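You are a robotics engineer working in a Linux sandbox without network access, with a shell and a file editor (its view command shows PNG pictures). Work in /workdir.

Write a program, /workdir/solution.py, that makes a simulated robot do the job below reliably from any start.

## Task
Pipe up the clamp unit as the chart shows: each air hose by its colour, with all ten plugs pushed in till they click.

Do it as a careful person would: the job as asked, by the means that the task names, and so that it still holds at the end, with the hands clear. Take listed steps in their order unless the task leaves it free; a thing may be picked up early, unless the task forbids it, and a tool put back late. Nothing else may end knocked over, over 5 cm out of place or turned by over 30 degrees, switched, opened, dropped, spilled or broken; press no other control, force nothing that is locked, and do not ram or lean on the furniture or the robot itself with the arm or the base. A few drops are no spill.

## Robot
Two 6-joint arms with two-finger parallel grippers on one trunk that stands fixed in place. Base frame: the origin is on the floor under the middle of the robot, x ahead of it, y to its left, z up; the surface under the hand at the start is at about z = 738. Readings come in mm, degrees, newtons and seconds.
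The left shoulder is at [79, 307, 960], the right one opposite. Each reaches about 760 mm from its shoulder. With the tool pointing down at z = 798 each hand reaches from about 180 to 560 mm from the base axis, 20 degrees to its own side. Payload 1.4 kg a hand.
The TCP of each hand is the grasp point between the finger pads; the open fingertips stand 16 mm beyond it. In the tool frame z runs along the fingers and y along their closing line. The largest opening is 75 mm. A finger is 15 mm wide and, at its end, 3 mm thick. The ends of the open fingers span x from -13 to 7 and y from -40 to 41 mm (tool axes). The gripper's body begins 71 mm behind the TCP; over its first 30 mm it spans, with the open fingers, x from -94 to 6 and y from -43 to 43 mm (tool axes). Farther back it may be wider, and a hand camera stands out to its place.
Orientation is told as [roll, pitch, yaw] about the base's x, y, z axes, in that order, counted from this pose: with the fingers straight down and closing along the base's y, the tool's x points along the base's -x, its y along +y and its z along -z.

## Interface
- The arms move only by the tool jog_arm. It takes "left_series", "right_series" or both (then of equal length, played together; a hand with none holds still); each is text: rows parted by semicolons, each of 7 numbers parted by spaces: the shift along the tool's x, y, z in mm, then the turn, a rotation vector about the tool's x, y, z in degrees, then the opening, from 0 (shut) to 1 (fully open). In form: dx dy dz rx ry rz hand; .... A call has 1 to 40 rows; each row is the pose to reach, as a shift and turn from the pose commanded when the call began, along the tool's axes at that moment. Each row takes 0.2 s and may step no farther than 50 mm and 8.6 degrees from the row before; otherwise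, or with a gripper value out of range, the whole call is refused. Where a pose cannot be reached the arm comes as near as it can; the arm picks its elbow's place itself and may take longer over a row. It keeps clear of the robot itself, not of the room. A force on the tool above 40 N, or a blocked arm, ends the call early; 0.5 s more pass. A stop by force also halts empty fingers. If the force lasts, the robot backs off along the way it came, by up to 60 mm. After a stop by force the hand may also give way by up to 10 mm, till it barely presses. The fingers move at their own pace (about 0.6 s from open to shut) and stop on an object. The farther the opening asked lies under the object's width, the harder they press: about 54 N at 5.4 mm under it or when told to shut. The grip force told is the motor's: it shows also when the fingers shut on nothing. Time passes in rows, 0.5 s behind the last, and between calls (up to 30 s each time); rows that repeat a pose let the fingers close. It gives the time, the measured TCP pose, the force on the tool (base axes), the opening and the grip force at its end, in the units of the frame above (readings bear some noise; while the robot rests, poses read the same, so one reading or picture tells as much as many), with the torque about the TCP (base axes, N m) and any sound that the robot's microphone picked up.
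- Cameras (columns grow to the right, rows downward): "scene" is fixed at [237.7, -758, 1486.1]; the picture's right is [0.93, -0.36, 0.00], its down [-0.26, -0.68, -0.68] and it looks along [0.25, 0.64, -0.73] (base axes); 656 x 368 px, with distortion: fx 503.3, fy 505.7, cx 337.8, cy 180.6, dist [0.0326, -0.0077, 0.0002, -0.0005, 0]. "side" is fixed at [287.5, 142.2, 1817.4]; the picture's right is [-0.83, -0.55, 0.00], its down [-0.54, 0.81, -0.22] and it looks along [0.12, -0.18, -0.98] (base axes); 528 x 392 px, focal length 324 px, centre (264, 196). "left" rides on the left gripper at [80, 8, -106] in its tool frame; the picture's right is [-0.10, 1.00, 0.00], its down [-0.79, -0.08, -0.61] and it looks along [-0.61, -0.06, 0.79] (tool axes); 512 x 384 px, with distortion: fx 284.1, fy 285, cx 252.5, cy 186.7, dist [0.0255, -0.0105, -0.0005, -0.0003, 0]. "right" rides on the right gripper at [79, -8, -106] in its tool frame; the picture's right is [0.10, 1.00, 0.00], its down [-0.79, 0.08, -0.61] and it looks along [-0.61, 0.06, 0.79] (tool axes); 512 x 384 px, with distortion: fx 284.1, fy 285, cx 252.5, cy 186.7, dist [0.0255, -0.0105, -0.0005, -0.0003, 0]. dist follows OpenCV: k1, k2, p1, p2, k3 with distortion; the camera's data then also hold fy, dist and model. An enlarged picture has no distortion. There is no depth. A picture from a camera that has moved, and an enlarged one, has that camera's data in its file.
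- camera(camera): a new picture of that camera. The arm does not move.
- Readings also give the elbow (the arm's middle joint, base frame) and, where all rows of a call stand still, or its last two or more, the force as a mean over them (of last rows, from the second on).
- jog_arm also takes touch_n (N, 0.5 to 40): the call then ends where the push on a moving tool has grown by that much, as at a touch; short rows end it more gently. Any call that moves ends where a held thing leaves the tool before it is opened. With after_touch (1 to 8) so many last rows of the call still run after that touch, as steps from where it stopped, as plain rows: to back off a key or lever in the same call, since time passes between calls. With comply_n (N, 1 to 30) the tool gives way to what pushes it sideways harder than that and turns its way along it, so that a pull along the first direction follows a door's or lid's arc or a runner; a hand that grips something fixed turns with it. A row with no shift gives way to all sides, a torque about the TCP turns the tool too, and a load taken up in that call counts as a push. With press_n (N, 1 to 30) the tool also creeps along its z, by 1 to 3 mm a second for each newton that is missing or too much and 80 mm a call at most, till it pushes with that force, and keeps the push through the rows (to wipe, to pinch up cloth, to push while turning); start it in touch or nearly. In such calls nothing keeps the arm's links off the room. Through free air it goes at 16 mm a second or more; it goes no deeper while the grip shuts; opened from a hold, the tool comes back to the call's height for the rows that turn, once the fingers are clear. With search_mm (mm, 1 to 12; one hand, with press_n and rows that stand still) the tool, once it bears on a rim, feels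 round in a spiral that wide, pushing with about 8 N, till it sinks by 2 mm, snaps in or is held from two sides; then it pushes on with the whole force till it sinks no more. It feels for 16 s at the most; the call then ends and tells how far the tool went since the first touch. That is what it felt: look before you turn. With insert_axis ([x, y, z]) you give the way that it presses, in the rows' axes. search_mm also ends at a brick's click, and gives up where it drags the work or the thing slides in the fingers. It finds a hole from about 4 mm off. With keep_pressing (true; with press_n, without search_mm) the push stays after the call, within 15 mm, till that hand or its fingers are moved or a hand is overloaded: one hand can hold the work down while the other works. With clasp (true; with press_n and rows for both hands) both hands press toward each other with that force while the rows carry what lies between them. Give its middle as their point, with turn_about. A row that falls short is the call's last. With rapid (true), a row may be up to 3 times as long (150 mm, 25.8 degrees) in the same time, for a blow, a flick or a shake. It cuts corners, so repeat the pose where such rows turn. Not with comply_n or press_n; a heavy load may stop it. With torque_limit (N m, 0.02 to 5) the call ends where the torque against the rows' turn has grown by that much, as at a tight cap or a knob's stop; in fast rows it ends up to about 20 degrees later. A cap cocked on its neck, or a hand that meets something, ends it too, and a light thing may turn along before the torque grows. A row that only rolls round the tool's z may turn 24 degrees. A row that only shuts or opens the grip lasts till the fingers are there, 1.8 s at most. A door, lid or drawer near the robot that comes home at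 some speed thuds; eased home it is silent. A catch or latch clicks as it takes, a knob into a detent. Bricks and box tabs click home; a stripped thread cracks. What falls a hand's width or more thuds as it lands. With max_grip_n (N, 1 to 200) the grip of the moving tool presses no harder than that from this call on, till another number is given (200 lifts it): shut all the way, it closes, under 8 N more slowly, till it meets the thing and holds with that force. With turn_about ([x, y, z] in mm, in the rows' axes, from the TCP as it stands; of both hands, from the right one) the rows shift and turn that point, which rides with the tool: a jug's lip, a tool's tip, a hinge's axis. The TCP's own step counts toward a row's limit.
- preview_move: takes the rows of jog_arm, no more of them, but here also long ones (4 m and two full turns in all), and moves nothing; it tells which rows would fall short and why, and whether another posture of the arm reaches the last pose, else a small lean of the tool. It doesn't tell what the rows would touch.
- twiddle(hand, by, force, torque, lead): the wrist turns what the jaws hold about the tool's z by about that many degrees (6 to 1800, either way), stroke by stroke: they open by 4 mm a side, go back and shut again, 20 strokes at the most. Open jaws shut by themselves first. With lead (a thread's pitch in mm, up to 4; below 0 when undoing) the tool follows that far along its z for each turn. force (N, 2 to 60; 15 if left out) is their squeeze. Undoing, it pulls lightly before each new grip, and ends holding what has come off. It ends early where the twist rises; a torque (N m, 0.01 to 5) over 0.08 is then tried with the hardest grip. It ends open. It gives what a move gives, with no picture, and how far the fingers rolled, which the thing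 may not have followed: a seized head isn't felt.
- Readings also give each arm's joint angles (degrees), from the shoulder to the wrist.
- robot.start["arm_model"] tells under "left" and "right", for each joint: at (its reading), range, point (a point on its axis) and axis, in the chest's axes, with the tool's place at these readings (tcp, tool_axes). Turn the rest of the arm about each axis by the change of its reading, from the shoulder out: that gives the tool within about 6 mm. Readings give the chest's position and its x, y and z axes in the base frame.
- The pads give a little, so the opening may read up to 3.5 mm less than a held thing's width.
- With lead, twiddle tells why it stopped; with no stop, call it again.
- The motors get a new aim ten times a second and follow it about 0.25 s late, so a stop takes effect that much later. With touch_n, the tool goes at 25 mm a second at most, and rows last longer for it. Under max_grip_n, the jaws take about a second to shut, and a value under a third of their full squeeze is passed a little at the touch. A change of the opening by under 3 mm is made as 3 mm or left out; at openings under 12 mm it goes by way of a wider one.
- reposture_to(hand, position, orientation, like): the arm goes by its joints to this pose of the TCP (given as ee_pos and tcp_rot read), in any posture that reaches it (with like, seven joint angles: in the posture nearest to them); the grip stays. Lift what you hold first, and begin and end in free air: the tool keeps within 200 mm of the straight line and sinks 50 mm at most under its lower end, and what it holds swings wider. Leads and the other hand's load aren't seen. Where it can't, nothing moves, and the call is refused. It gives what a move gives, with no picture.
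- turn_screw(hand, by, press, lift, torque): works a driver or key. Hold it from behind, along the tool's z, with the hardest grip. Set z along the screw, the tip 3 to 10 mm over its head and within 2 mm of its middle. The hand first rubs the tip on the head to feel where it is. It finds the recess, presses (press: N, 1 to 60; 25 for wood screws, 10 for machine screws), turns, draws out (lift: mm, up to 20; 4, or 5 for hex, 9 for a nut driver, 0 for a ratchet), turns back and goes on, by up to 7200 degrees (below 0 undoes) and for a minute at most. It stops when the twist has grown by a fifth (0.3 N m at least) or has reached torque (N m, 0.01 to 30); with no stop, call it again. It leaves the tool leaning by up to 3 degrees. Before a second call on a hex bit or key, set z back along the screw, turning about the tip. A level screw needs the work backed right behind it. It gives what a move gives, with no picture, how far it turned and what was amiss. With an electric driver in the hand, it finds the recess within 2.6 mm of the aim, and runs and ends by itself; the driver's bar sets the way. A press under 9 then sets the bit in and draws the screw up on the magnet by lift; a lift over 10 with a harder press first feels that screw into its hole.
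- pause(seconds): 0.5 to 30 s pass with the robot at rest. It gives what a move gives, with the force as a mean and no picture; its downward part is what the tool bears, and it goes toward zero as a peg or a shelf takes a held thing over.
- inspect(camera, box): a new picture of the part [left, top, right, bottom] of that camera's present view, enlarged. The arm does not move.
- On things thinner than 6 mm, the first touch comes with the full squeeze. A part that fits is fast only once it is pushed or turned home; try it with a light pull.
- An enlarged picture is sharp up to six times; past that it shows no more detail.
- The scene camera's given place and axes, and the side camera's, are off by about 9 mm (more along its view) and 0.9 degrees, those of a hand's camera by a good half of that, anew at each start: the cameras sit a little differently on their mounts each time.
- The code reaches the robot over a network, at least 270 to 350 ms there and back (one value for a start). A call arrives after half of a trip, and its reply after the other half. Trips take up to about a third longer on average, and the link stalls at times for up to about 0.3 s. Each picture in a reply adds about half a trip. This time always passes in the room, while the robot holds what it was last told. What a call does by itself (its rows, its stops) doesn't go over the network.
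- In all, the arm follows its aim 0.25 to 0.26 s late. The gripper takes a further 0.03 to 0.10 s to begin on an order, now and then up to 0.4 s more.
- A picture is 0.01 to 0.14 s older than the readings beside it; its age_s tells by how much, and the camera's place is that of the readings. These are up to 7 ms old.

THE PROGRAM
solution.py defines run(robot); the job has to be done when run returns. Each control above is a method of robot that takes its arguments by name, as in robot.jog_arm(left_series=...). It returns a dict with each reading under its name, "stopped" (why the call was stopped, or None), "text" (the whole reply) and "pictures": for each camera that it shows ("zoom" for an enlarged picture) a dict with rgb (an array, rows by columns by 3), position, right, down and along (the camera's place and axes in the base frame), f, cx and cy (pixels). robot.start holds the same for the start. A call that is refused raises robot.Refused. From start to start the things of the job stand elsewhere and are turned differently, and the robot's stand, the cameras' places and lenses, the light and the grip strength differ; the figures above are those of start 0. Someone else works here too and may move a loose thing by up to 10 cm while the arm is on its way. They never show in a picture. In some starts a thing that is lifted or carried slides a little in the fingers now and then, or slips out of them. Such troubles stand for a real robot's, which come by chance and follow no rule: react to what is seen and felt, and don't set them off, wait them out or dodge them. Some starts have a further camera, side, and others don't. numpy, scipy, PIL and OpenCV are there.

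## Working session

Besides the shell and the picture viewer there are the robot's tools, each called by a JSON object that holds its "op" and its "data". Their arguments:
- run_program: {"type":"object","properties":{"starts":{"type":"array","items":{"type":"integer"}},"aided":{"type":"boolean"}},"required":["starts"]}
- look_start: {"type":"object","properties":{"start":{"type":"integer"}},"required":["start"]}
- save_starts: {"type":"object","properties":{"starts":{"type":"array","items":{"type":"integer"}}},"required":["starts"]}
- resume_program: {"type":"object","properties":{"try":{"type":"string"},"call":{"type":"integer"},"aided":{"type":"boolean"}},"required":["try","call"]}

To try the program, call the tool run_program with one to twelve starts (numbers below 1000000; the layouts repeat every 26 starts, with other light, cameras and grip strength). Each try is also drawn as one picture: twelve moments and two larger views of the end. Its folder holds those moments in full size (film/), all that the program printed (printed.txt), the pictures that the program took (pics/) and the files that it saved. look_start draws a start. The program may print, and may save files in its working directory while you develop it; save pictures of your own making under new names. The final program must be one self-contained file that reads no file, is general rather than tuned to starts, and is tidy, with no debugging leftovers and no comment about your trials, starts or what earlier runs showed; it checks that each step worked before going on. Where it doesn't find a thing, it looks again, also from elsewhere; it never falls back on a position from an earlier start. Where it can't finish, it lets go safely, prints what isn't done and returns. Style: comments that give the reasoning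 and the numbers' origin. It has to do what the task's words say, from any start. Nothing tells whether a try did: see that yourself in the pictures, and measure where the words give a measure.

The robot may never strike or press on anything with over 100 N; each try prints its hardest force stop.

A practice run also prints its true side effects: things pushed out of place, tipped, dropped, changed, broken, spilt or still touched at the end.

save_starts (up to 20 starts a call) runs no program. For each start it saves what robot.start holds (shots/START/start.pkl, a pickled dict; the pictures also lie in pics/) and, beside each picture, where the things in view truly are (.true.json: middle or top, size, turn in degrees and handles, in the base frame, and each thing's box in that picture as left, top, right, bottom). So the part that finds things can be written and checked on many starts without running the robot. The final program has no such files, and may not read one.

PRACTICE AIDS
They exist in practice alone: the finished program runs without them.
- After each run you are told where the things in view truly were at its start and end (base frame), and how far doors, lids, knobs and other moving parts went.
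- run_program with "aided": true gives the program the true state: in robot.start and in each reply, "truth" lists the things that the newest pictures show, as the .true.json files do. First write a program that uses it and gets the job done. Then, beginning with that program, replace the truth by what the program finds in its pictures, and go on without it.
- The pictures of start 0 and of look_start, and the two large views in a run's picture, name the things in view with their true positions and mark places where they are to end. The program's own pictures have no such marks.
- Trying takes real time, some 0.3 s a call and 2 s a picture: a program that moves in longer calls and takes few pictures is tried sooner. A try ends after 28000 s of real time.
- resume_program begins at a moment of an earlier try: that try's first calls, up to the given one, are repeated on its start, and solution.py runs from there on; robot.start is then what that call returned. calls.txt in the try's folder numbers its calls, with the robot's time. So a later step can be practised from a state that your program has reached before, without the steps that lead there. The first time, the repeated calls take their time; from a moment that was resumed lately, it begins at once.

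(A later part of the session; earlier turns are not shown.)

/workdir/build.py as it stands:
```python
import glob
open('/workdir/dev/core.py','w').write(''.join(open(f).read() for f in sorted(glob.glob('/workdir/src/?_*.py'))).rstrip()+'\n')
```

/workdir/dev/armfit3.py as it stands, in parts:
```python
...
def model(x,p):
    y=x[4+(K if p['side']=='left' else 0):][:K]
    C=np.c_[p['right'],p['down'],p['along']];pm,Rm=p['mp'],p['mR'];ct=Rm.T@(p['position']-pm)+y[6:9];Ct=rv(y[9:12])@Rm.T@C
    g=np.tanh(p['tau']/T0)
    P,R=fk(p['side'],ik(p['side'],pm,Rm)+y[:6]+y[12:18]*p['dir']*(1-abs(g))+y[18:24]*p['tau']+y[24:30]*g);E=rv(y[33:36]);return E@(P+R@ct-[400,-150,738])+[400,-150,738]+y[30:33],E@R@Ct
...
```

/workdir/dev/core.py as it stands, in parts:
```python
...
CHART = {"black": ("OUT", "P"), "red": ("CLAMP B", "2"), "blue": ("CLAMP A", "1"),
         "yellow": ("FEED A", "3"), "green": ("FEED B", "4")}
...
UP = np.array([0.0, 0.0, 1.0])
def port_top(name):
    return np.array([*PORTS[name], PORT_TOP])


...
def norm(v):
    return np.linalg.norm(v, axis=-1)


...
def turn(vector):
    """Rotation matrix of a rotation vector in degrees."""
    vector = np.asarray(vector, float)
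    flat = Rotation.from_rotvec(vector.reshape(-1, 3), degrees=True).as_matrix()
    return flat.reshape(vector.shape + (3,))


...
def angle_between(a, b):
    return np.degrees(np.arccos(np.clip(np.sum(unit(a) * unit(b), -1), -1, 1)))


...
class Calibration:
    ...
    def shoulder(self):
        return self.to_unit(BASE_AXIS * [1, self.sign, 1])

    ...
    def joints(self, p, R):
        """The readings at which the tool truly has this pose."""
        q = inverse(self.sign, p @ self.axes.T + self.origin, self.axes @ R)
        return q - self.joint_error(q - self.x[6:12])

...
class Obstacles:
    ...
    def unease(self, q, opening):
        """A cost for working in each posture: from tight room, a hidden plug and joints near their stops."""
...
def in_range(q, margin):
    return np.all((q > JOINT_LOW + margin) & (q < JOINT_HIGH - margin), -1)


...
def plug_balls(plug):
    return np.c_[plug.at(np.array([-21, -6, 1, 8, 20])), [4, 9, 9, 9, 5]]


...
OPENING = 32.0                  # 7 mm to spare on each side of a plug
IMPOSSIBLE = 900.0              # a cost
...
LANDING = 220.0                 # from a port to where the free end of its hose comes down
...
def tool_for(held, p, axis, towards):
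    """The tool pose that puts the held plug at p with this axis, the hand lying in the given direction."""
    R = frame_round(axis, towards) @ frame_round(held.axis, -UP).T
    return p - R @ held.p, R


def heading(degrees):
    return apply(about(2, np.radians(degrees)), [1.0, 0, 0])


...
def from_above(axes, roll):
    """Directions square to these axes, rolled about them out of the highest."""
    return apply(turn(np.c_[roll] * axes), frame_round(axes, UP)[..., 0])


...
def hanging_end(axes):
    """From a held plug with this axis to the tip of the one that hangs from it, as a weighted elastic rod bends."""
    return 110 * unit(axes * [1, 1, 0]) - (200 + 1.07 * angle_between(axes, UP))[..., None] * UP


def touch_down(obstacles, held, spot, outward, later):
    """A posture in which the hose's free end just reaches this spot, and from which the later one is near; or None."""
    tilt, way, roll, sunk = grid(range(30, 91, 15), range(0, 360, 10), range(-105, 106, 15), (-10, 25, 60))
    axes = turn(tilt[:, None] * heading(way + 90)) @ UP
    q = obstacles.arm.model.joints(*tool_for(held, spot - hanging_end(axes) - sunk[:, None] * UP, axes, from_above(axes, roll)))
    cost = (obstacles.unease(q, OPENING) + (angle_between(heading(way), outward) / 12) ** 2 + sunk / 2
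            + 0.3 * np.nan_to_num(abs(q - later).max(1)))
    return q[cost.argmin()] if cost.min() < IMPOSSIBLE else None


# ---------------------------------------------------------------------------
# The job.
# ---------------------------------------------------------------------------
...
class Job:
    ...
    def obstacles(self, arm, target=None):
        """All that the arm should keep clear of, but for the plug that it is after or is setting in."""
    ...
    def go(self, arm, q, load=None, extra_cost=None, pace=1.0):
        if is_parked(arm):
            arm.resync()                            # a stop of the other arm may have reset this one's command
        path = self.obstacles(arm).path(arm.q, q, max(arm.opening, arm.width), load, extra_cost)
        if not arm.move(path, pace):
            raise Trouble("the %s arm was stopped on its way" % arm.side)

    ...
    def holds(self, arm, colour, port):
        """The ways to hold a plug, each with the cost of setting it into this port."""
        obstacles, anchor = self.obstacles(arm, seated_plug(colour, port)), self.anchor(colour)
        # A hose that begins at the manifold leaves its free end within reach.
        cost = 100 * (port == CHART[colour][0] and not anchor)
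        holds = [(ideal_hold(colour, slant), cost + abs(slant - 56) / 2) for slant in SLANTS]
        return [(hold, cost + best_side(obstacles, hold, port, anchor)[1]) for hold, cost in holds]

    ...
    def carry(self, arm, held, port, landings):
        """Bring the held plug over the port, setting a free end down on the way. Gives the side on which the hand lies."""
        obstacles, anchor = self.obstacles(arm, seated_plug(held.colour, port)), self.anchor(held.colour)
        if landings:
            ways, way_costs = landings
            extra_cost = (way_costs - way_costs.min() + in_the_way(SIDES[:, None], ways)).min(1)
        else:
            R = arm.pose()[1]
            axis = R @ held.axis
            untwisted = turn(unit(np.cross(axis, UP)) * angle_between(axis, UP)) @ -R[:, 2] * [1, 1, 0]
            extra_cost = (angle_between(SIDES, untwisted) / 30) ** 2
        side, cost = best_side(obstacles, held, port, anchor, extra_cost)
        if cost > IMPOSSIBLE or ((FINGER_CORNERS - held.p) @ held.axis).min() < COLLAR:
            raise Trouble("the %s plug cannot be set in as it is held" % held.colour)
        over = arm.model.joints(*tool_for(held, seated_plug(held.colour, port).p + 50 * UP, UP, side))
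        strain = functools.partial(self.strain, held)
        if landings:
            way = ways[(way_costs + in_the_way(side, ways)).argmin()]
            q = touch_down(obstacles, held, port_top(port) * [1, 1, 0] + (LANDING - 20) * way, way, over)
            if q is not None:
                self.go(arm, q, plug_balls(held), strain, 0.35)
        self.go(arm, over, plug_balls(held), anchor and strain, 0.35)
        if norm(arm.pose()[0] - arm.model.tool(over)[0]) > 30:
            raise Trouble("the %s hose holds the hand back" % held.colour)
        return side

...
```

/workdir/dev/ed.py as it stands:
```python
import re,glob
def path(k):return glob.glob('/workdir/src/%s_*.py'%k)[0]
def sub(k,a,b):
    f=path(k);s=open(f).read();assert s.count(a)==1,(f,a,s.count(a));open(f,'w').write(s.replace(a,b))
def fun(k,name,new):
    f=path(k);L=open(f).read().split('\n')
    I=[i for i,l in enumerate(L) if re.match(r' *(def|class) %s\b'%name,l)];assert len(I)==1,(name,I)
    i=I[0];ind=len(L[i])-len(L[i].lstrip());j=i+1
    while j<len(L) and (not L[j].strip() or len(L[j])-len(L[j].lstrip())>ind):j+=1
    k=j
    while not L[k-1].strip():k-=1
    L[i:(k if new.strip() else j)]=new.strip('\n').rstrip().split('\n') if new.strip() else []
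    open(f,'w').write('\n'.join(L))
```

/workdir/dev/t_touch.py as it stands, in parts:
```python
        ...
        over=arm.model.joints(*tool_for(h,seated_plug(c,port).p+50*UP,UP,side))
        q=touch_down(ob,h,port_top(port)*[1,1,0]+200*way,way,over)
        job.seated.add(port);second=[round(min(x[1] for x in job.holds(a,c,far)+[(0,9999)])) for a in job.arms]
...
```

```bash
cd /workdir/dev; cat > t.py <<'E'
from ed import *
fun('g','touch_down','''
def touch_down(obstacles, held, spot, outward, later):
    """A posture, not far from the later one, in which the hose hangs outward and its end about touches this spot."""
    rng = np.random.default_rng(0)
    tilt, way, roll, spread = rng.uniform((25, 0, -105, 0), (90, 360, 105, 60), (40000, 4)).T
    axes, miss = turn(tilt[:, None] * heading(way + 90)) @ UP, spread[:, None] * rng.normal(size=(len(way), 3))
    q = obstacles.arm.model.joints(*tool_for(held, spot + miss - hanging_end(axes), axes, from_above(axes, roll)))
    cost = (angle_between(heading(way), outward) / 12) ** 2 + norm(miss) / 2 + 0.3 * abs(q - later).max(1)
    best = np.argsort(np.where(in_range(q, 5), cost, np.inf))[:1500]
    cost = np.nan_to_num(cost[best]) + obstacles.unease(q[best], OPENING)
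    return q[best[cost.argmin()]] if cost.min() < IMPOSSIBLE else later
''')
sub('h','''            q = touch_down(obstacles, held, port_top(port) * [1, 1, 0] + (LANDING - 20) * way, way, over)
            if q is not None:
                self.go(arm, q, plug_balls(held), strain, 0.35)
''','''            spot = port_top(port) * [1, 1, 0] + (LANDING - 20) * way + 10 * UP
            self.go(arm, touch_down(obstacles, held, spot, way, over), plug_balls(held), strain, 0.35)
''')
E
python3 t.py; cd ..; python3 build.py; cd dev; sed -i "s/'dq',/'end',(w.p+hanging_end(w.axis)-port_top(port)*[1,1,0]-200*way).round(),'dq',/" t_touch.py; python3 t_touch.py 8 17 24;  python3 t_plan.py 031 24:200 2:163; cat sol_full.py
```

```text
start 8 [ 231.6 -188.8  741.2  -11.3]
  yellow l cost 0 side 56 way -50 (14, best 14) 2nd [222, 3] [  46. -106.  161.] tilt 27 toward -5 end [ 27.  83. -69.] dq [  6.   2. -19.  -4.  39.  78.] 0.8s
  green  l cost 165 side 76 way -50 (62, best 62) 2nd [9999, 14] [154. -89. 211.] tilt 31 toward -152 end [-72. 104. -22.] dq [  0.   3. -28.  13.  42.  -4.] 0.6s
  black  l cost 18 side 80 way 5 (7, best 2) 2nd [1, 3] [ 91.   0. 231.] tilt 30 toward 9 end [ 1.  1. -1.] dq [ -8.   4. -38.  33.   6.  40.] 1.2s
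  red    l cost 32 side 88 way 15 (17, best 1) 2nd [1, 7] [ 86.  73. 230.] tilt 26 toward 12 end [ 1. -3.  2.] dq [-11.  -2. -31.  36.   0.  29.] 1.1s
  blue   l cost 45 side 88 way -10 (47, best 26) 2nd [1, 6] [ 89.  40. 231.] tilt 30 toward 9 end [ 1.  1. -1.] dq [ -3.  10. -50.  40.   4.  37.] 1.0s
start 17 [489.9 -58.5 744.2  -9.1]
  black  l cost 0 side -144 way -10 (15, best 15) 2nd [9, 4] [ 21. -59. 204.] tilt 31 toward 28 end [-79.  27. -29.] dq [-14. -11.  -5. -10. -66. -47.] 0.8s
  red    l cost 6 side 120 way 45 (5, best 3) 2nd [1, 91] [ 73.  98. 225.] tilt 25 toward 54 end [-4. -1. -2.] dq [ -9.   1. -29.  24.  -1.  31.] 0.9s
  blue   r cost 0 side 156 way 50 (40, best 40) 2nd [1, 474] [-58. 151. 208.] tilt 25 toward 28 end [-89. -43. -19.] dq [ -5. -19.   4.  -7. -54. -62.] 0.8s
  yellow r cost 0 side 172 way -50 (1, best 1) 2nd [273, 1] [  82. -101.  228.] tilt 27 toward -66 end [-2. -2. -1.] dq [-22.  -7. -25.  30. -32.   5.] 1.0s
  green  r cost 1 side -124 way -50 (24, best 24) 2nd [9999, 1] [  70. -152.  229.] tilt 26 toward -57 end [1. 1. 0.] dq [-14.  -3. -25.  27. -10.  26.] 0.7s
start 24 [393.8 -20.5 734.7  -1.4]
  black  l cost 0 side 180 way 20 (2, best 2) 2nd [1, 2] [ 88.  26. 230.] tilt 29 toward 24 end [ 0.  3. -1.] dq [-25.  -1. -39.  42. -48. -13.] 1.0s
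  red    l cost 3 side 120 way 45 (3, best 1) 2nd [1, 16] [ 73.  98. 225.] tilt 25 toward 54 end [-4. -1. -2.] dq [-14.  -8. -20.  27.  -5.  27.] 0.9s
  blue   l cost 6 side 120 way 50 (34, best 28) 2nd [1, 145] [ 60. 155. 225.] tilt 25 toward 54 end [-4. -1. -2.] dq [-15. -10. -20.  29.  -6.  26.] 0.9s
  yellow l cost 0 side -176 way -50 (1, best 1) 2nd [61, 1] [ 72. -85. 215.] tilt 26 toward -70 end [-18.  11. -13.] dq [ -9.  15. -61.  47. -26. -42.] 0.9s
  green  l cost 0 side -172 way -50 (24, best 24) 2nd [321, 1] [ -18. -199.  220.] tilt 27 toward -11 end [-38.  26. -10.] dq [-15.  12. -51.  26. -87. -58.] 0.9s
24:200 {'bla': 0, 'red': 8, 'blu': 102, 'yel': 0, 'gre': 128} 4.3+1.1s Shift yellow right 48/40 [  0.  39. 151. -75.  59. -59.]
2:163 {'bla': 177, 'red': 177, 'blu': 116, 'yel': 215, 'gre': 107} 3.9+0.2s Grasp green left 36/36 [  37.   37.  107.   45.   92. -102.]
import sys;sys.path.insert(0,'/workdir/dev')
import harness,core
def run(robot):harness.guard(robot,lambda r,k:core.run(r),2700)
```

```bash
cd /workdir/dev; cat > t.py <<'E'
from ed import *
sub('g','''    cost = (angle_between(heading(way), outward) / 12) ** 2 + norm(miss) / 2 + 0.3 * abs(q - later).max(1)
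''','''    cost = ((angle_between(heading(way), outward) / 12) ** 2 + norm(miss) / 2 + 0.3 * abs(q - later).max(1)
            + np.maximum(0, 130 - spot[0] - miss[:, 0]) + np.maximum(0, 40 - tilt))
''')
sub('h','''        # A hose that begins at the manifold leaves its free end within reach.
        cost = 100 * (port == CHART[colour][0] and not anchor)
''','''        # A hose best begins at the manifold, and with an arm that can set its free end down near the other port.
        back = CHART[colour][0]
        cost = 0 if anchor else 100 * (port == back) + max(0, norm(port_top(back) - arm.model.shoulder()) - 520) / 3
''')
E
python3 t.py; cd ..; python3 build.py; cd dev; python3 t_touch.py 8 17 | cut -c1-150; sed -i 's/2700/3300/' sol_full.py; cp sol_full.py ../solution.py
```

```text
start 8 [ 231.6 -188.8  741.2  -11.3]
  yellow r cost 73 side -88 way -15 (21, best 14) 2nd [222, 3] [ 88. -53. 245.] tilt 39 toward -21 end [-2.  6.  3.] dq [ -0.   7. -40.  27.  -5.  54.
  green  l cost 165 side 76 way -50 (62, best 62) 2nd [9999, 14] [ 230. -120.  182.] tilt 60 toward -157 end [  0.  82. -82.] dq [  1.  26. -51.  -1. 
  black  l cost 18 side 80 way 5 (7, best 2) 2nd [1, 3] [ 89.   6. 242.] tilt 40 toward 6 end [-1. -1. -0.] dq [-11.  12. -53.  47.  -7.  37.] 1.2s
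  red    l cost 32 side 88 way 15 (17, best 1) 2nd [1, 7] [ 90.  61. 254.] tilt 50 toward 20 end [-0.  0.  0.] dq [-17.  10. -37.  23. -31.  44.] 1.2s
  blue   l cost 45 side 88 way -10 (47, best 26) 2nd [1, 6] [ 87.  45. 242.] tilt 40 toward 6 end [-1. -1. -0.] dq [ -6.  19. -64.  54.  -9.  33.] 1.1
start 17 [489.9 -58.5 744.2  -9.1]
  black  r cost 0 side 140 way -10 (15, best 15) 2nd [9, 4] [107.  29. 241.] tilt 39 toward -35 end [-0.  0.  0.] dq [-26. -10. -13. -25. -75. -67.] 1
  red    l cost 6 side 120 way 45 (5, best 3) 2nd [1, 91] [ 70. 103. 261.] tilt 57 toward 50 end [-0.  0.  0.] dq [-15.  11. -45.  31. -23.  54.] 1.0s
  blue   l cost 3 side 124 way 50 (41, best 40) 2nd [1, 474] [ 69. 153. 246.] tilt 40 toward 56 end [ 1. -1.  3.] dq [-13.   5. -37.  30. -13.  40.] 1
  yellow r cost 0 side 172 way -50 (1, best 1) 2nd [273, 1] [  78. -100.  243.] tilt 41 toward -62 end [ 1.  2. -1.] dq [-26.  -4. -37.  45. -43.  14.
  green  r cost 1 side -124 way -50 (24, best 24) 2nd [9999, 1] [  65. -162.  241.] tilt 37 toward -54 end [ 1. -6.  1.] dq [-20.   2. -30.  30. -27. 
```

{"op": "run_program", "data": {"starts": [2,8,12,17,24,7,14,20,21,102,119,4]}}

```text
start 2: the program ran to its end; ended at 1672 s after 1038 calls; force stops 1, the hardest at 46 N; side effects: none; picture: runs/032_start2/film.png
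truly, at the start (base frame, mm): black air hose middle [375.0, -55.0, 743.0]; black hose plug middle [387.0, 111.0, 746.0], turned -14.0 degrees; black hose plug middle [363.0, -221.0, 746.0], turned -17.0 degrees; blue air hose middle [457.0, 110.0, 743.0]; blue hose plug middle [489.0, 273.0, 746.0], turned -13.0 degrees; blue hose plug middle [414.0, -50.0, 746.0], turned -16.0 degrees; red air hose middle [441.0, 14.0, 746.0]; red hose plug middle [409.0, 176.0, 746.0], turned -73.0 degrees; red hose plug middle [445.0, -151.0, 746.0], turned -8.0 degrees; yellow air hose middle [491.0, 34.0, 743.0]; yellow hose plug middle [497.0, 200.0, 746.0], turned -8.0 degrees; yellow hose plug middle [484.0, -132.0, 746.0], turned -11.0 degrees; green air hose middle [538.0, -72.0, 743.0]; green hose plug middle [528.0, 93.0, 746.0], turned -6.0 degrees; green hose plug middle [549.0, -238.0, 746.0], turned -10.0 degrees; hose chart middle [681.0, 16.0, 871.0], turned -92.0 degrees
truly, at the end (base frame, mm): black air hose middle [267.0, 13.0, 863.0]; black hose plug middle [320.0, 53.0, 783.0], turned 167.0 degrees; black hose plug middle [230.0, 24.0, 783.0], turned 80.0 degrees; blue air hose middle [498.0, 148.0, 744.0]; blue hose plug middle [558.0, 302.0, 747.0], turned -117.0 degrees; blue hose plug middle [446.0, -10.0, 748.0], turned -109.0 degrees; red air hose middle [272.0, -10.0, 864.0]; red hose plug middle [234.0, 70.0, 783.0], turned -125.0 degrees; red hose plug middle [330.0, -107.0, 790.0], turned -2.0 degrees; yellow air hose middle [259.0, -78.0, 872.0]; yellow hose plug middle [227.0, -22.0, 783.0], turned -125.0 degrees; yellow hose plug middle [296.0, -116.0, 784.0], turned 4.0 degrees; green air hose middle [265.0, -123.0, 852.0]; green hose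 plug middle [289.0, -215.0, 784.0], turned 137.0 degrees; green hose plug middle [224.0, -68.0, 784.0], turned -57.0 degrees; bronze element middle [355.0, 532.0, 759.0], turned -94.0 degrees
seated 7 sim 1671 cpu 230 real 2499 pics 666

start 8: the program ran to its end; ended at 1870 s after 978 calls; force stops 0; side effects: none; picture: runs/032_start8/film.png
truly, at the start (base frame, mm): black air hose middle [358.0, -309.0, 746.0]; black hose plug middle [392.0, -147.0, 749.0], turned -21.0 degrees; black hose plug middle [325.0, -472.0, 749.0], turned -25.0 degrees; blue air hose middle [432.0, -82.0, 746.0]; blue hose plug middle [453.0, 83.0, 749.0], turned -16.0 degrees; blue hose plug middle [411.0, -246.0, 749.0], turned -17.0 degrees; red air hose middle [429.0, -279.0, 746.0]; red hose plug middle [452.0, -115.0, 749.0], turned -18.0 degrees; red hose plug middle [405.0, -443.0, 749.0], turned -19.0 degrees; yellow air hose middle [500.0, -139.0, 746.0]; yellow hose plug middle [528.0, 25.0, 749.0], turned -16.0 degrees; yellow hose plug middle [471.0, -302.0, 749.0], turned -19.0 degrees; green air hose middle [466.0, -209.0, 746.0]; green hose plug middle [491.0, -45.0, 749.0], turned -18.0 degrees; green hose plug middle [441.0, -373.0, 749.0], turned -22.0 degrees; bronze element middle [408.0, 311.0, 762.0], turned -101.0 degrees
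truly, at the end (base frame, mm): black air hose middle [289.0, -98.0, 846.0]; black hose plug middle [355.0, 1.0, 763.0], turned -172.0 degrees; black hose plug middle [221.0, -177.0, 787.0], turned -86.0 degrees; blue air hose middle [294.0, -32.0, 869.0]; blue hose plug middle [238.0, -86.0, 786.0], turned -109.0 degrees; blue hose plug middle [340.0, 39.0, 786.0], turned -8.0 degrees; red air hose middle [279.0, -83.0, 874.0]; red hose plug middle [230.0, -132.0, 787.0], turned 105.0 degrees; red hose plug middle [320.0, -59.0, 786.0], turned -24.0 degrees; yellow air hose middle [506.0, -141.0, 746.0]; yellow hose plug middle [528.0, 24.0, 749.0], turned -10.0 degrees; yellow hose plug middle [499.0, -306.0, 749.0], turned 1.0 degrees; green air hose middle [247.0, -520.0, 803.0]; green hose plug middle [246.0, -619.0, 684.0], turned 97.0 degrees; green hose plug middle [248.0, -422.0, 786.0], turned 85.0 degrees; bronze element middle [408.0, 311.0, 762.0], turned -101.0 degrees
^^^^^^^^^^^^^^^^^^^^^^^^^^^^^^^^^^^^^
KeyboardInterrupt: time is up
seated 6 sim 1870 cpu 178 real 3301 pics 477

start 12: the program ran to its end; ended at 2048 s after 1133 calls; force stops 0; side effects: ah yellow hose a is still touched; ah yellow hose is still touched; picture: runs/032_start12/film.png
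truly, at the start (base frame, mm): black air hose middle [625.0, 26.0, 754.0]; black hose plug middle [620.0, 192.0, 757.0], turned -8.0 degrees; black hose plug middle [630.0, -140.0, 757.0], turned -12.0 degrees; blue air hose middle [665.0, 160.0, 754.0]; blue hose plug middle [676.0, 325.0, 757.0], turned -13.0 degrees; blue hose plug middle [654.0, -6.0, 757.0], turned -14.0 degrees; red air hose middle [694.0, -9.0, 754.0]; red hose plug middle [684.0, 156.0, 757.0], turned 2.0 degrees; red hose plug middle [714.0, -174.0, 757.0], turned 14.0 degrees; yellow air hose middle [718.0, 206.0, 754.0]; yellow hose plug middle [716.0, 372.0, 757.0], turned 0.0 degrees; yellow hose plug middle [723.0, 40.0, 757.0], turned 8.0 degrees; green air hose middle [731.0, 92.0, 754.0]; green hose plug middle [732.0, 258.0, 757.0], turned -2.0 degrees; green hose plug middle [747.0, -73.0, 757.0], turned 16.0 degrees; bronze element middle [538.0, 610.0, 771.0], turned -89.0 degrees
truly, at the end (base frame, mm): black air hose middle [501.0, 114.0, 887.0]; black hose plug middle [457.0, 93.0, 796.0], turned 10.0 degrees; black hose plug middle [544.0, 131.0, 795.0], turned 110.0 degrees; blue air hose middle [509.0, 243.0, 872.0]; blue hose plug middle [529.0, 330.0, 795.0], turned -106.0 degrees; blue hose plug middle [456.0, 186.0, 795.0], turned 111.0 degrees; red air hose middle [508.0, 158.0, 869.0]; red hose plug middle [456.0, 140.0, 795.0], turned -179.0 degrees; red hose plug middle [530.0, 230.0, 795.0], turned -154.0 degrees; yellow air hose middle [508.0, -30.0, 838.0]; yellow hose plug middle [534.0, -39.0, 809.0], turned 174.0 degrees; yellow hose plug middle [458.0, 47.0, 795.0], turned 29.0 degrees; green air hose middle [732.0, 92.0, 754.0]; green hose plug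 middle [733.0, 257.0, 757.0], turned -4.0 degrees; green hose plug middle [747.0, -74.0, 757.0], turned 8.0 degrees; hose chart middle [886.0, 29.0, 882.0], turned -88.0 degrees
^^^^^^^^^^^^^^^^^^^^^^^^^^^^^^^^^^^^^
KeyboardInterrupt: time is up
seated 7 sim 2048 cpu 280 real 3303 pics 675

start 17: the program ran to its end; ended at 1580 s after 860 calls; force stops 0; side effects: none; picture: runs/032_start17/film.png
truly, at the start (base frame, mm): black air hose middle [638.0, -160.0, 749.0]; black hose plug middle [664.0, 4.0, 752.0], turned -18.0 degrees; black hose plug middle [610.0, -324.0, 752.0], turned -23.0 degrees; blue air hose middle [676.0, -74.0, 749.0]; blue hose plug middle [704.0, 90.0, 752.0], turned 39.0 degrees; blue hose plug middle [648.0, -237.0, 752.0], turned 6.0 degrees; red air hose middle [689.0, -129.0, 750.0]; red hose plug middle [684.0, 37.0, 752.0], turned -86.0 degrees; red hose plug middle [680.0, -294.0, 752.0], turned 6.0 degrees; yellow air hose middle [731.0, 5.0, 749.0]; yellow hose plug middle [732.0, 171.0, 752.0], turned -4.0 degrees; yellow hose plug middle [729.0, -161.0, 752.0], turned -6.0 degrees; green air hose middle [783.0, -144.0, 749.0]; green hose plug middle [815.0, 19.0, 752.0], turned -20.0 degrees; green hose plug middle [752.0, -307.0, 752.0], turned -24.0 degrees
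truly, at the end (base frame, mm): black air hose middle [540.0, -63.0, 880.0]; black hose plug middle [582.0, -50.0, 789.0], turned 147.0 degrees; black hose plug middle [490.0, -71.0, 789.0], turned 156.0 degrees; blue air hose middle [563.0, 75.0, 870.0]; blue hose plug middle [504.0, 20.0, 789.0], turned -64.0 degrees; blue hose plug middle [600.0, 150.0, 789.0], turned 86.0 degrees; red air hose middle [547.0, 8.0, 878.0]; red hose plug middle [585.0, 51.0, 789.0], turned -102.0 degrees; red hose plug middle [497.0, -25.0, 789.0], turned 153.0 degrees; yellow air hose middle [519.0, -165.0, 878.0]; yellow hose plug middle [544.0, -216.0, 789.0], turned 149.0 degrees; yellow hose plug middle [483.0, -116.0, 789.0], turned 158.0 degrees; green air hose middle [512.0, -237.0, 872.0]; green hose plug middle [528.0, -314.0, 789.0], turned 80.0 degrees; green hose plug middle [476.0, -161.0, 789.0], turned -164.0 degrees
seated 10 sim 1580 cpu 193 real 2469 pics 498

start 24: the program ran to its end; ended at 1343 s after 722 calls; force stops 0; side effects: none; picture: runs/032_start24/film.png
truly, at the start (base frame, mm): black air hose middle [671.0, 59.0, 771.0]; black hose plug middle [789.0, 32.0, 846.0], turned 1.0 degrees; black hose plug middle [531.0, -7.0, 747.0], turned -98.0 degrees; blue air hose middle [559.0, 165.0, 744.0]; blue hose plug middle [490.0, 317.0, 743.0], turned -64.0 degrees; blue hose plug middle [632.0, 16.0, 745.0], turned -66.0 degrees; red air hose middle [587.0, -86.0, 739.0]; red hose plug middle [623.0, 76.0, 743.0], turned 77.0 degrees; red hose plug middle [551.0, -248.0, 742.0], turned -2.0 degrees; yellow air hose middle [662.0, 52.0, 739.0]; yellow hose plug middle [666.0, 218.0, 742.0], turned -7.0 degrees; yellow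 hose plug middle [657.0, -114.0, 742.0], turned -9.0 degrees; green air hose middle [689.0, -97.0, 739.0]; green hose plug middle [697.0, 69.0, 742.0], turned -12.0 degrees; green hose plug middle [681.0, -263.0, 742.0], turned -16.0 degrees
truly, at the end (base frame, mm): black air hose middle [450.0, -2.0, 871.0]; black hose plug middle [403.0, -12.0, 780.0], turned -88.0 degrees; black hose plug middle [491.0, 20.0, 780.0], turned 131.0 degrees; blue air hose middle [450.0, 149.0, 863.0]; blue hose plug middle [484.0, 221.0, 780.0], turned -5.0 degrees; blue hose plug middle [406.0, 80.0, 780.0], turned 94.0 degrees; red air hose middle [449.0, 70.0, 868.0]; red hose plug middle [482.0, 121.0, 780.0], turned -109.0 degrees; red hose plug middle [404.0, 33.0, 780.0], turned 150.0 degrees; yellow air hose middle [437.0, -100.0, 869.0]; yellow hose plug middle [402.0, -58.0, 780.0], turned -61.0 degrees; yellow hose plug middle [475.0, -149.0, 780.0], turned -65.0 degrees; green air hose middle [451.0, -169.0, 860.0]; green hose plug middle [473.0, -249.0, 780.0], turned 82.0 degrees; green hose plug middle [401.0, -104.0, 780.0], turned -120.0 degrees
seated 10 sim 1343 cpu 153 real 2086 pics 410

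start 7: the program ran to its end; ended at 1152 s after 606 calls; force stops 0; side effects: none; picture: runs/032_start7/film.png
truly, at the start (base frame, mm): black air hose middle [408.0, -159.0, 758.0]; black hose plug middle [309.0, -28.0, 761.0], turned -20.0 degrees; black hose plug middle [482.0, -306.0, 746.0], turned -69.0 degrees; blue air hose middle [445.0, -14.0, 744.0]; blue hose plug middle [420.0, 150.0, 745.0], turned 13.0 degrees; blue hose plug middle [508.0, -163.0, 752.0], turned 108.0 degrees; red air hose middle [439.0, -105.0, 755.0]; red hose plug middle [294.0, -60.0, 771.0], turned 85.0 degrees; red hose plug middle [518.0, -232.0, 747.0], turned -167.0 degrees; yellow air hose middle [523.0, -88.0, 742.0]; yellow hose plug middle [502.0, 77.0, 745.0], turned 15.0 degrees; yellow hose plug middle [537.0, -253.0, 745.0], turned 10.0 degrees; green air hose middle [558.0, -152.0, 742.0]; green hose plug middle [556.0, 14.0, 745.0], turned 1.0 degrees; green hose plug middle [560.0, -318.0, 745.0], turned 10.0 degrees; bronze element middle [327.0, 428.0, 759.0], turned -86.0 degrees
truly, at the end (base frame, mm): black air hose middle [314.0, -63.0, 873.0]; black hose plug middle [362.0, -50.0, 783.0], turned -163.0 degrees; black hose plug middle [277.0, -92.0, 783.0], turned -75.0 degrees; blue air hose middle [312.0, 67.0, 865.0]; blue hose plug middle [271.0, 0.0, 783.0], turned -97.0 degrees; blue hose plug middle [334.0, 148.0, 783.0], turned 80.0 degrees; red air hose middle [318.0, -11.0, 869.0]; red hose plug middle [274.0, -46.0, 783.0], turned 38.0 degrees; red hose plug middle [342.0, 48.0, 783.0], turned -46.0 degrees; yellow air hose middle [324.0, -170.0, 871.0]; yellow hose plug middle [281.0, -138.0, 783.0],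 turned 88.0 degrees; yellow hose plug middle [363.0, -221.0, 783.0], turned -115.0 degrees; green air hose middle [337.0, -246.0, 865.0]; green hose plug middle [370.0, -321.0, 783.0], turned 103.0 degrees; green hose plug middle [284.0, -184.0, 784.0], turned -101.0 degrees; bronze element middle [327.0, 428.0, 759.0], turned -86.0 degrees
seated 10 sim 1152 cpu 126 real 1963 pics 313

start 14: the program ran to its end; ended at 1556 s after 850 calls; force stops 0; side effects: none; picture: runs/032_start14/film.png
truly, at the start (base frame, mm): black air hose middle [594.0, 124.0, 763.0]; black hose plug middle [495.0, 253.0, 757.0], turned -45.0 degrees; black hose plug middle [654.0, -28.0, 752.0], turned -74.0 degrees; blue air hose middle [615.0, 208.0, 748.0]; blue hose plug middle [565.0, 366.0, 752.0], turned 22.0 degrees; blue hose plug middle [652.0, 46.0, 752.0], turned 14.0 degrees; red air hose middle [696.0, 154.0, 751.0]; red hose plug middle [766.0, 301.0, 752.0], turned -122.0 degrees; red hose plug middle [675.0, -8.0, 752.0], turned -101.0 degrees; yellow air hose middle [683.0, 216.0, 748.0]; yellow hose plug middle [643.0, 377.0, 752.0], turned 19.0 degrees; yellow hose plug middle [715.0, 53.0, 752.0], turned 19.0 degrees; green air hose middle [729.0, 33.0, 748.0]; green hose plug middle [752.0, 197.0, 752.0], turned -17.0 degrees; green hose plug middle [706.0, -132.0, 752.0], turned -21.0 degrees
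truly, at the end (base frame, mm): black air hose middle [509.0, 165.0, 878.0]; black hose plug middle [458.0, 142.0, 789.0], turned -60.0 degrees; black hose plug middle [541.0, 186.0, 789.0], turned 1.0 degrees; blue air hose middle [485.0, 309.0, 872.0]; blue hose plug middle [507.0, 383.0, 789.0], turned -6.0 degrees; blue hose plug middle [448.0, 233.0, 789.0], turned 141.0 degrees; red air hose middle [491.0, 236.0, 878.0]; red hose plug middle [453.0, 187.0, 790.0], turned -169.0 degrees; red hose plug middle [518.0, 284.0, 789.0], turned -143.0 degrees; yellow air hose middle [507.0, 58.0, 879.0]; yellow hose plug middle [463.0, 96.0, 789.0], turned -50.0 degrees; yellow hose plug middle [547.0, 15.0, 789.0], turned -76.0 degrees; green air hose middle [516.0, -13.0, 871.0]; green hose plug middle [558.0, -84.0, 789.0], turned -59.0 degrees; green hose plug middle [467.0, 50.0, 789.0], turned 21.0 degrees
seated 10 sim 1556 cpu 175 real 2423 pics 474

start 20: the program ran to its end; ended at 1493 s after 827 calls; force stops 0; side effects: none; picture: runs/032_start20/film.png
truly, at the start (base frame, mm): black air hose middle [614.0, -55.0, 748.0]; black hose plug middle [625.0, 111.0, 751.0], turned -13.0 degrees; black hose plug middle [603.0, -221.0, 751.0], turned -17.0 degrees; blue air hose middle [659.0, 38.0, 748.0]; blue hose plug middle [682.0, 202.0, 751.0], turned 6.0 degrees; blue hose plug middle [648.0, -128.0, 751.0], turned -6.0 degrees; red air hose middle [725.0, -75.0, 755.0]; red hose plug middle [777.0, 82.0, 752.0], turned -102.0 degrees; red hose plug middle [649.0, -222.0, 751.0], turned -120.0 degrees; yellow air hose middle [689.0, 36.0, 750.0]; yellow hose plug middle [622.0, 187.0, 752.0], turned -61.0 degrees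; yellow hose plug middle [737.0, -123.0, 751.0], turned -172.0 degrees; green air hose middle [751.0, -166.0, 748.0]; green hose plug middle [739.0, 0.0, 751.0], turned 22.0 degrees; green hose plug middle [761.0, -332.0, 751.0], turned 6.0 degrees
truly, at the end (base frame, mm): black air hose middle [502.0, 10.0, 879.0]; black hose plug middle [542.0, 29.0, 788.0], turned 164.0 degrees; black hose plug middle [453.0, -2.0, 788.0], turned 169.0 degrees; blue air hose middle [506.0, 157.0, 872.0]; blue hose plug middle [458.0, 90.0, 788.0], turned -7.0 degrees; blue hose plug middle [541.0, 229.0, 788.0], turned 59.0 degrees; red air hose middle [501.0, 84.0, 878.0]; red hose plug middle [535.0, 129.0, 788.0], turned -91.0 degrees; red hose plug middle [455.0, 44.0, 788.0], turned 179.0 degrees; yellow air hose middle [488.0, -90.0, 878.0]; yellow hose plug middle [451.0, -47.0, 789.0], turned -11.0 degrees; yellow hose plug middle [521.0, -140.0, 788.0], turned -89.0 degrees; green air hose middle [490.0, -165.0, 872.0]; green hose plug middle [515.0, -240.0, 788.0], turned 91.0 degrees; green hose plug middle [448.0, -93.0, 788.0], turned -160.0 degrees
seated 10 sim 1493 cpu 180 real 2376 pics 470

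start 21: the program ran to its end; ended at 1007 s after 549 calls; force stops 14, the hardest at 56 N; side effects: ah black hose is still touched; ah blue hose is still touched; picture: runs/032_start21/film.png
truly, at the start (base frame, mm): black air hose middle [507.0, -174.0, 736.0]; black hose plug middle [504.0, -8.0, 739.0], turned 11.0 degrees; black hose plug middle [512.0, -340.0, 739.0], turned 17.0 degrees; blue air hose middle [445.0, 182.0, 753.0]; blue hose plug middle [477.0, 342.0, 739.0], turned -6.0 degrees; blue hose plug middle [373.0, 35.0, 760.0], turned 147.0 degrees; red air hose middle [586.0, -166.0, 736.0]; red hose plug middle [582.0, 0.0, 739.0], turned 7.0 degrees; red hose plug middle [591.0, -332.0, 739.0], turned 17.0 degrees; yellow air hose middle [629.0, -115.0, 740.0]; yellow hose plug middle [676.0, 44.0, 739.0], turned -16.0 degrees; yellow hose plug middle [572.0, -272.0, 740.0], turned 161.0 degrees; green air hose middle [649.0, -123.0, 736.0]; green hose plug middle [649.0, 43.0, 739.0], turned -1.0 degrees; green hose plug middle [648.0, -289.0, 739.0], turned -1.0 degrees; bronze element middle [432.0, 418.0, 753.0], turned -89.0 degrees
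truly, at the end (base frame, mm): black air hose middle [401.0, -86.0, 867.0]; black hose plug middle [442.0, -62.0, 777.0], turned -82.0 degrees; black hose plug middle [355.0, -99.0, 777.0], turned 142.0 degrees; blue air hose middle [386.0, 51.0, 862.0]; blue hose plug middle [354.0, -7.0, 778.0], turned 52.0 degrees; blue hose plug middle [425.0, 137.0, 779.0], turned -6.0 degrees; red air hose middle [394.0, -11.0, 866.0]; red hose plug middle [427.0, 38.0, 777.0], turned -61.0 degrees; red hose plug middle [354.0, -53.0, 777.0], turned 145.0 degrees; yellow air hose middle [410.0, -164.0, 853.0]; yellow hose plug middle [434.0, -232.0, 777.0], turned 150.0 degrees; yellow hose plug middle [356.0, -145.0, 777.0], turned -151.0 degrees; green air hose middle [420.0, -115.0, 840.0]; green hose plug middle [492.0, -35.0, 751.0], turned 175.0 degrees; green hose plug middle [358.0, -191.0, 777.0], turned -82.0 degrees; hose chart middle [797.0, -48.0, 864.0], turned -89.0 degrees
seated 9 sim 1007 cpu 107 real 1769 pics 262

start 102: the program ran to its end; ended at 2094 s after 1170 calls; force stops 0; side effects: none; picture: runs/032_start102/film.png
truly, at the start (base frame, mm): black air hose middle [550.0, -469.0, 785.0]; black hose plug middle [615.0, -572.0, 860.0], turned -44.0 degrees; black hose plug middle [405.0, -416.0, 761.0], turned -143.0 degrees; blue air hose middle [546.0, -315.0, 758.0]; blue hose plug middle [605.0, -159.0, 757.0], turned -109.0 degrees; blue hose plug middle [493.0, -471.0, 759.0], turned -111.0 degrees; red air hose middle [389.0, -512.0, 753.0]; red hose plug middle [529.0, -423.0, 757.0], turned 32.0 degrees; red hose plug middle [249.0, -602.0, 757.0], turned -47.0 degrees; yellow air hose middle [539.0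, -467.0, 754.0]; yellow hose plug middle [659.0, -353.0, 757.0], turned -52.0 degrees; yellow hose plug middle [418.0, -582.0, 757.0], turned -54.0 degrees; green air hose middle [453.0, -592.0, 754.0]; green hose plug middle [576.0, -481.0, 757.0], turned -57.0 degrees; green hose plug middle [330.0, -704.0, 757.0], turned -61.0 degrees
truly, at the end (base frame, mm): black air hose middle [398.0, -613.0, 756.0]; black hose plug middle [535.0, -521.0, 757.0], turned -52.0 degrees; black hose plug middle [247.0, -681.0, 757.0], turned 112.0 degrees; blue air hose middle [457.0, -252.0, 878.0]; blue hose plug middle [533.0, -223.0, 794.0], turned -136.0 degrees; blue hose plug middle [378.0, -267.0, 794.0], turned 68.0 degrees; red air hose middle [408.0, -301.0, 882.0]; red hose plug middle [461.0, -292.0, 794.0], turned 174.0 degrees; red hose plug middle [344.0, -298.0, 794.0], turned 121.0 degrees; yellow air hose middle [357.0, -439.0, 821.0]; yellow hose plug middle [487.0, -506.0, 759.0], turned 142.0 degrees; yellow hose plug middle [278.0, -362.0, 794.0], turned 109.0 degrees; green air hose middle [213.0, -481.0, 875.0]; green hose plug middle [192.0, -547.0, 795.0], turned 113.0 degrees; green hose plug middle [244.0, -394.0, 795.0], turned 88.0 degrees; hose chart middle [635.0, -614.0, 882.0], turned -138.0 degrees
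^^^^^^^^^^^^^^^^^^^^^^^^^^^^^^^^^^^^^
KeyboardInterrupt: time is up
seated 7 sim 2094 cpu 236 real 3302 pics 683

start 119: the program ran to its end; ended at 1252 s after 699 calls; force stops 0; side effects: none; picture: runs/032_start119/film.png
truly, at the start (base frame, mm): black air hose middle [517.0, 395.0, 754.0]; black hose plug middle [358.0, 442.0, 761.0], turned 167.0 degrees; black hose plug middle [668.0, 329.0, 757.0], turned 72.0 degrees; blue air hose middle [449.0, 472.0, 753.0]; blue hose plug middle [299.0, 542.0, 757.0], turned 69.0 degrees; blue hose plug middle [603.0, 408.0, 757.0], turned 81.0 degrees; red air hose middle [554.0, 458.0, 753.0]; red hose plug middle [420.0, 555.0, 757.0], turned 44.0 degrees; red hose plug middle [688.0, 359.0, 757.0], turned 43.0 degrees; yellow air hose middle [489.0, 540.0, 753.0]; yellow hose plug middle [355.0, 637.0, 757.0], turned 61.0 degrees; yellow hose plug middle [619.0, 436.0, 757.0], turned 58.0 degrees; green air hose middle [628.0, 458.0, 753.0]; green hose plug middle [510.0, 575.0, 757.0], turned 44.0 degrees; green hose plug middle [742.0, 338.0, 757.0], turned 41.0 degrees
truly, at the end (base frame, mm): black air hose middle [407.0, 332.0, 885.0]; black hose plug middle [395.0, 283.0, 794.0], turned 58.0 degrees; black hose plug middle [415.0, 375.0, 794.0], turned 86.0 degrees; blue air hose middle [283.0, 409.0, 878.0]; blue hose plug middle [319.0, 334.0, 794.0], turned 69.0 degrees; blue hose plug middle [242.0, 476.0, 794.0], turned 115.0 degrees; red air hose middle [345.0, 366.0, 884.0]; red hose plug middle [357.0, 308.0, 794.0], turned 60.0 degrees; red hose plug middle [325.0, 420.0, 795.0], turned 77.0 degrees; yellow air hose middle [499.0, 271.0, 882.0]; yellow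 hose plug middle [434.0, 257.0, 794.0], turned 66.0 degrees; yellow hose plug middle [549.0, 270.0, 794.0], turned -40.0 degrees; green air hose middle [558.0, 226.0, 878.0]; green hose plug middle [472.0, 231.0, 795.0], turned 58.0 degrees; green hose plug middle [632.0, 214.0, 794.0], turned 14.0 degrees
seated 10 sim 1252 cpu 143 real 2107 pics 385

start 4: the program ran to its end; ended at 1631 s after 918 calls; force stops 0; side effects: none; picture: runs/032_start4/film.png
truly, at the start (base frame, mm): black air hose middle [618.0, -62.0, 752.0]; black hose plug middle [633.0, 103.0, 755.0], turned -15.0 degrees; black hose plug middle [602.0, -227.0, 755.0], turned -18.0 degrees; blue air hose middle [655.0, 45.0, 752.0]; blue hose plug middle [660.0, 211.0, 755.0], turned -10.0 degrees; blue hose plug middle [650.0, -121.0, 755.0], turned -12.0 degrees; red air hose middle [673.0, -39.0, 752.0]; red hose plug middle [679.0, 127.0, 755.0], turned -12.0 degrees; red hose plug middle [667.0, -205.0, 755.0], turned -13.0 degrees; yellow air hose middle [725.0, 21.0, 752.0]; yellow hose plug middle [751.0, 185.0, 755.0], turned -15.0 degrees; yellow hose plug middle [698.0, -143.0, 755.0], turned -18.0 degrees; green air hose middle [760.0, -50.0, 752.0]; green hose plug middle [765.0, 116.0, 755.0], turned -11.0 degrees; green hose plug middle [755.0, -216.0, 755.0], turned -15.0 degrees; bronze element middle [566.0, 486.0, 768.0], turned -92.0 degrees
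truly, at the end (base frame, mm): black air hose middle [513.0, -1.0, 880.0]; black hose plug middle [456.0, -25.0, 793.0], turned 74.0 degrees; black hose plug middle [544.0, 6.0, 793.0], turned -73.0 degrees; blue air hose middle [505.0, 135.0, 878.0]; blue hose plug middle [459.0, 67.0, 797.0], turned -27.0 degrees; blue hose plug middle [541.0, 207.0, 793.0], turned 60.0 degrees; red air hose middle [505.0, 58.0, 881.0]; red hose plug middle [458.0, 21.0, 793.0], turned -146.0 degrees; red hose plug middle [537.0, 107.0, 793.0], turned 173.0 degrees; yellow air hose middle [496.0, -111.0, 881.0]; yellow hose plug middle [526.0, -163.0, 793.0], turned 6.0 degrees; yellow hose plug middle [454.0, -71.0, 793.0], turned -40.0 degrees; green air hose middle [495.0, -185.0, 876.0]; green hose plug middle [522.0, -263.0, 793.0], turned 147.0 degrees; green hose plug middle [452.0, -117.0, 793.0], turned -157.0 degrees
seated 10 sim 1631 cpu 206 real 2635 pics 538
```

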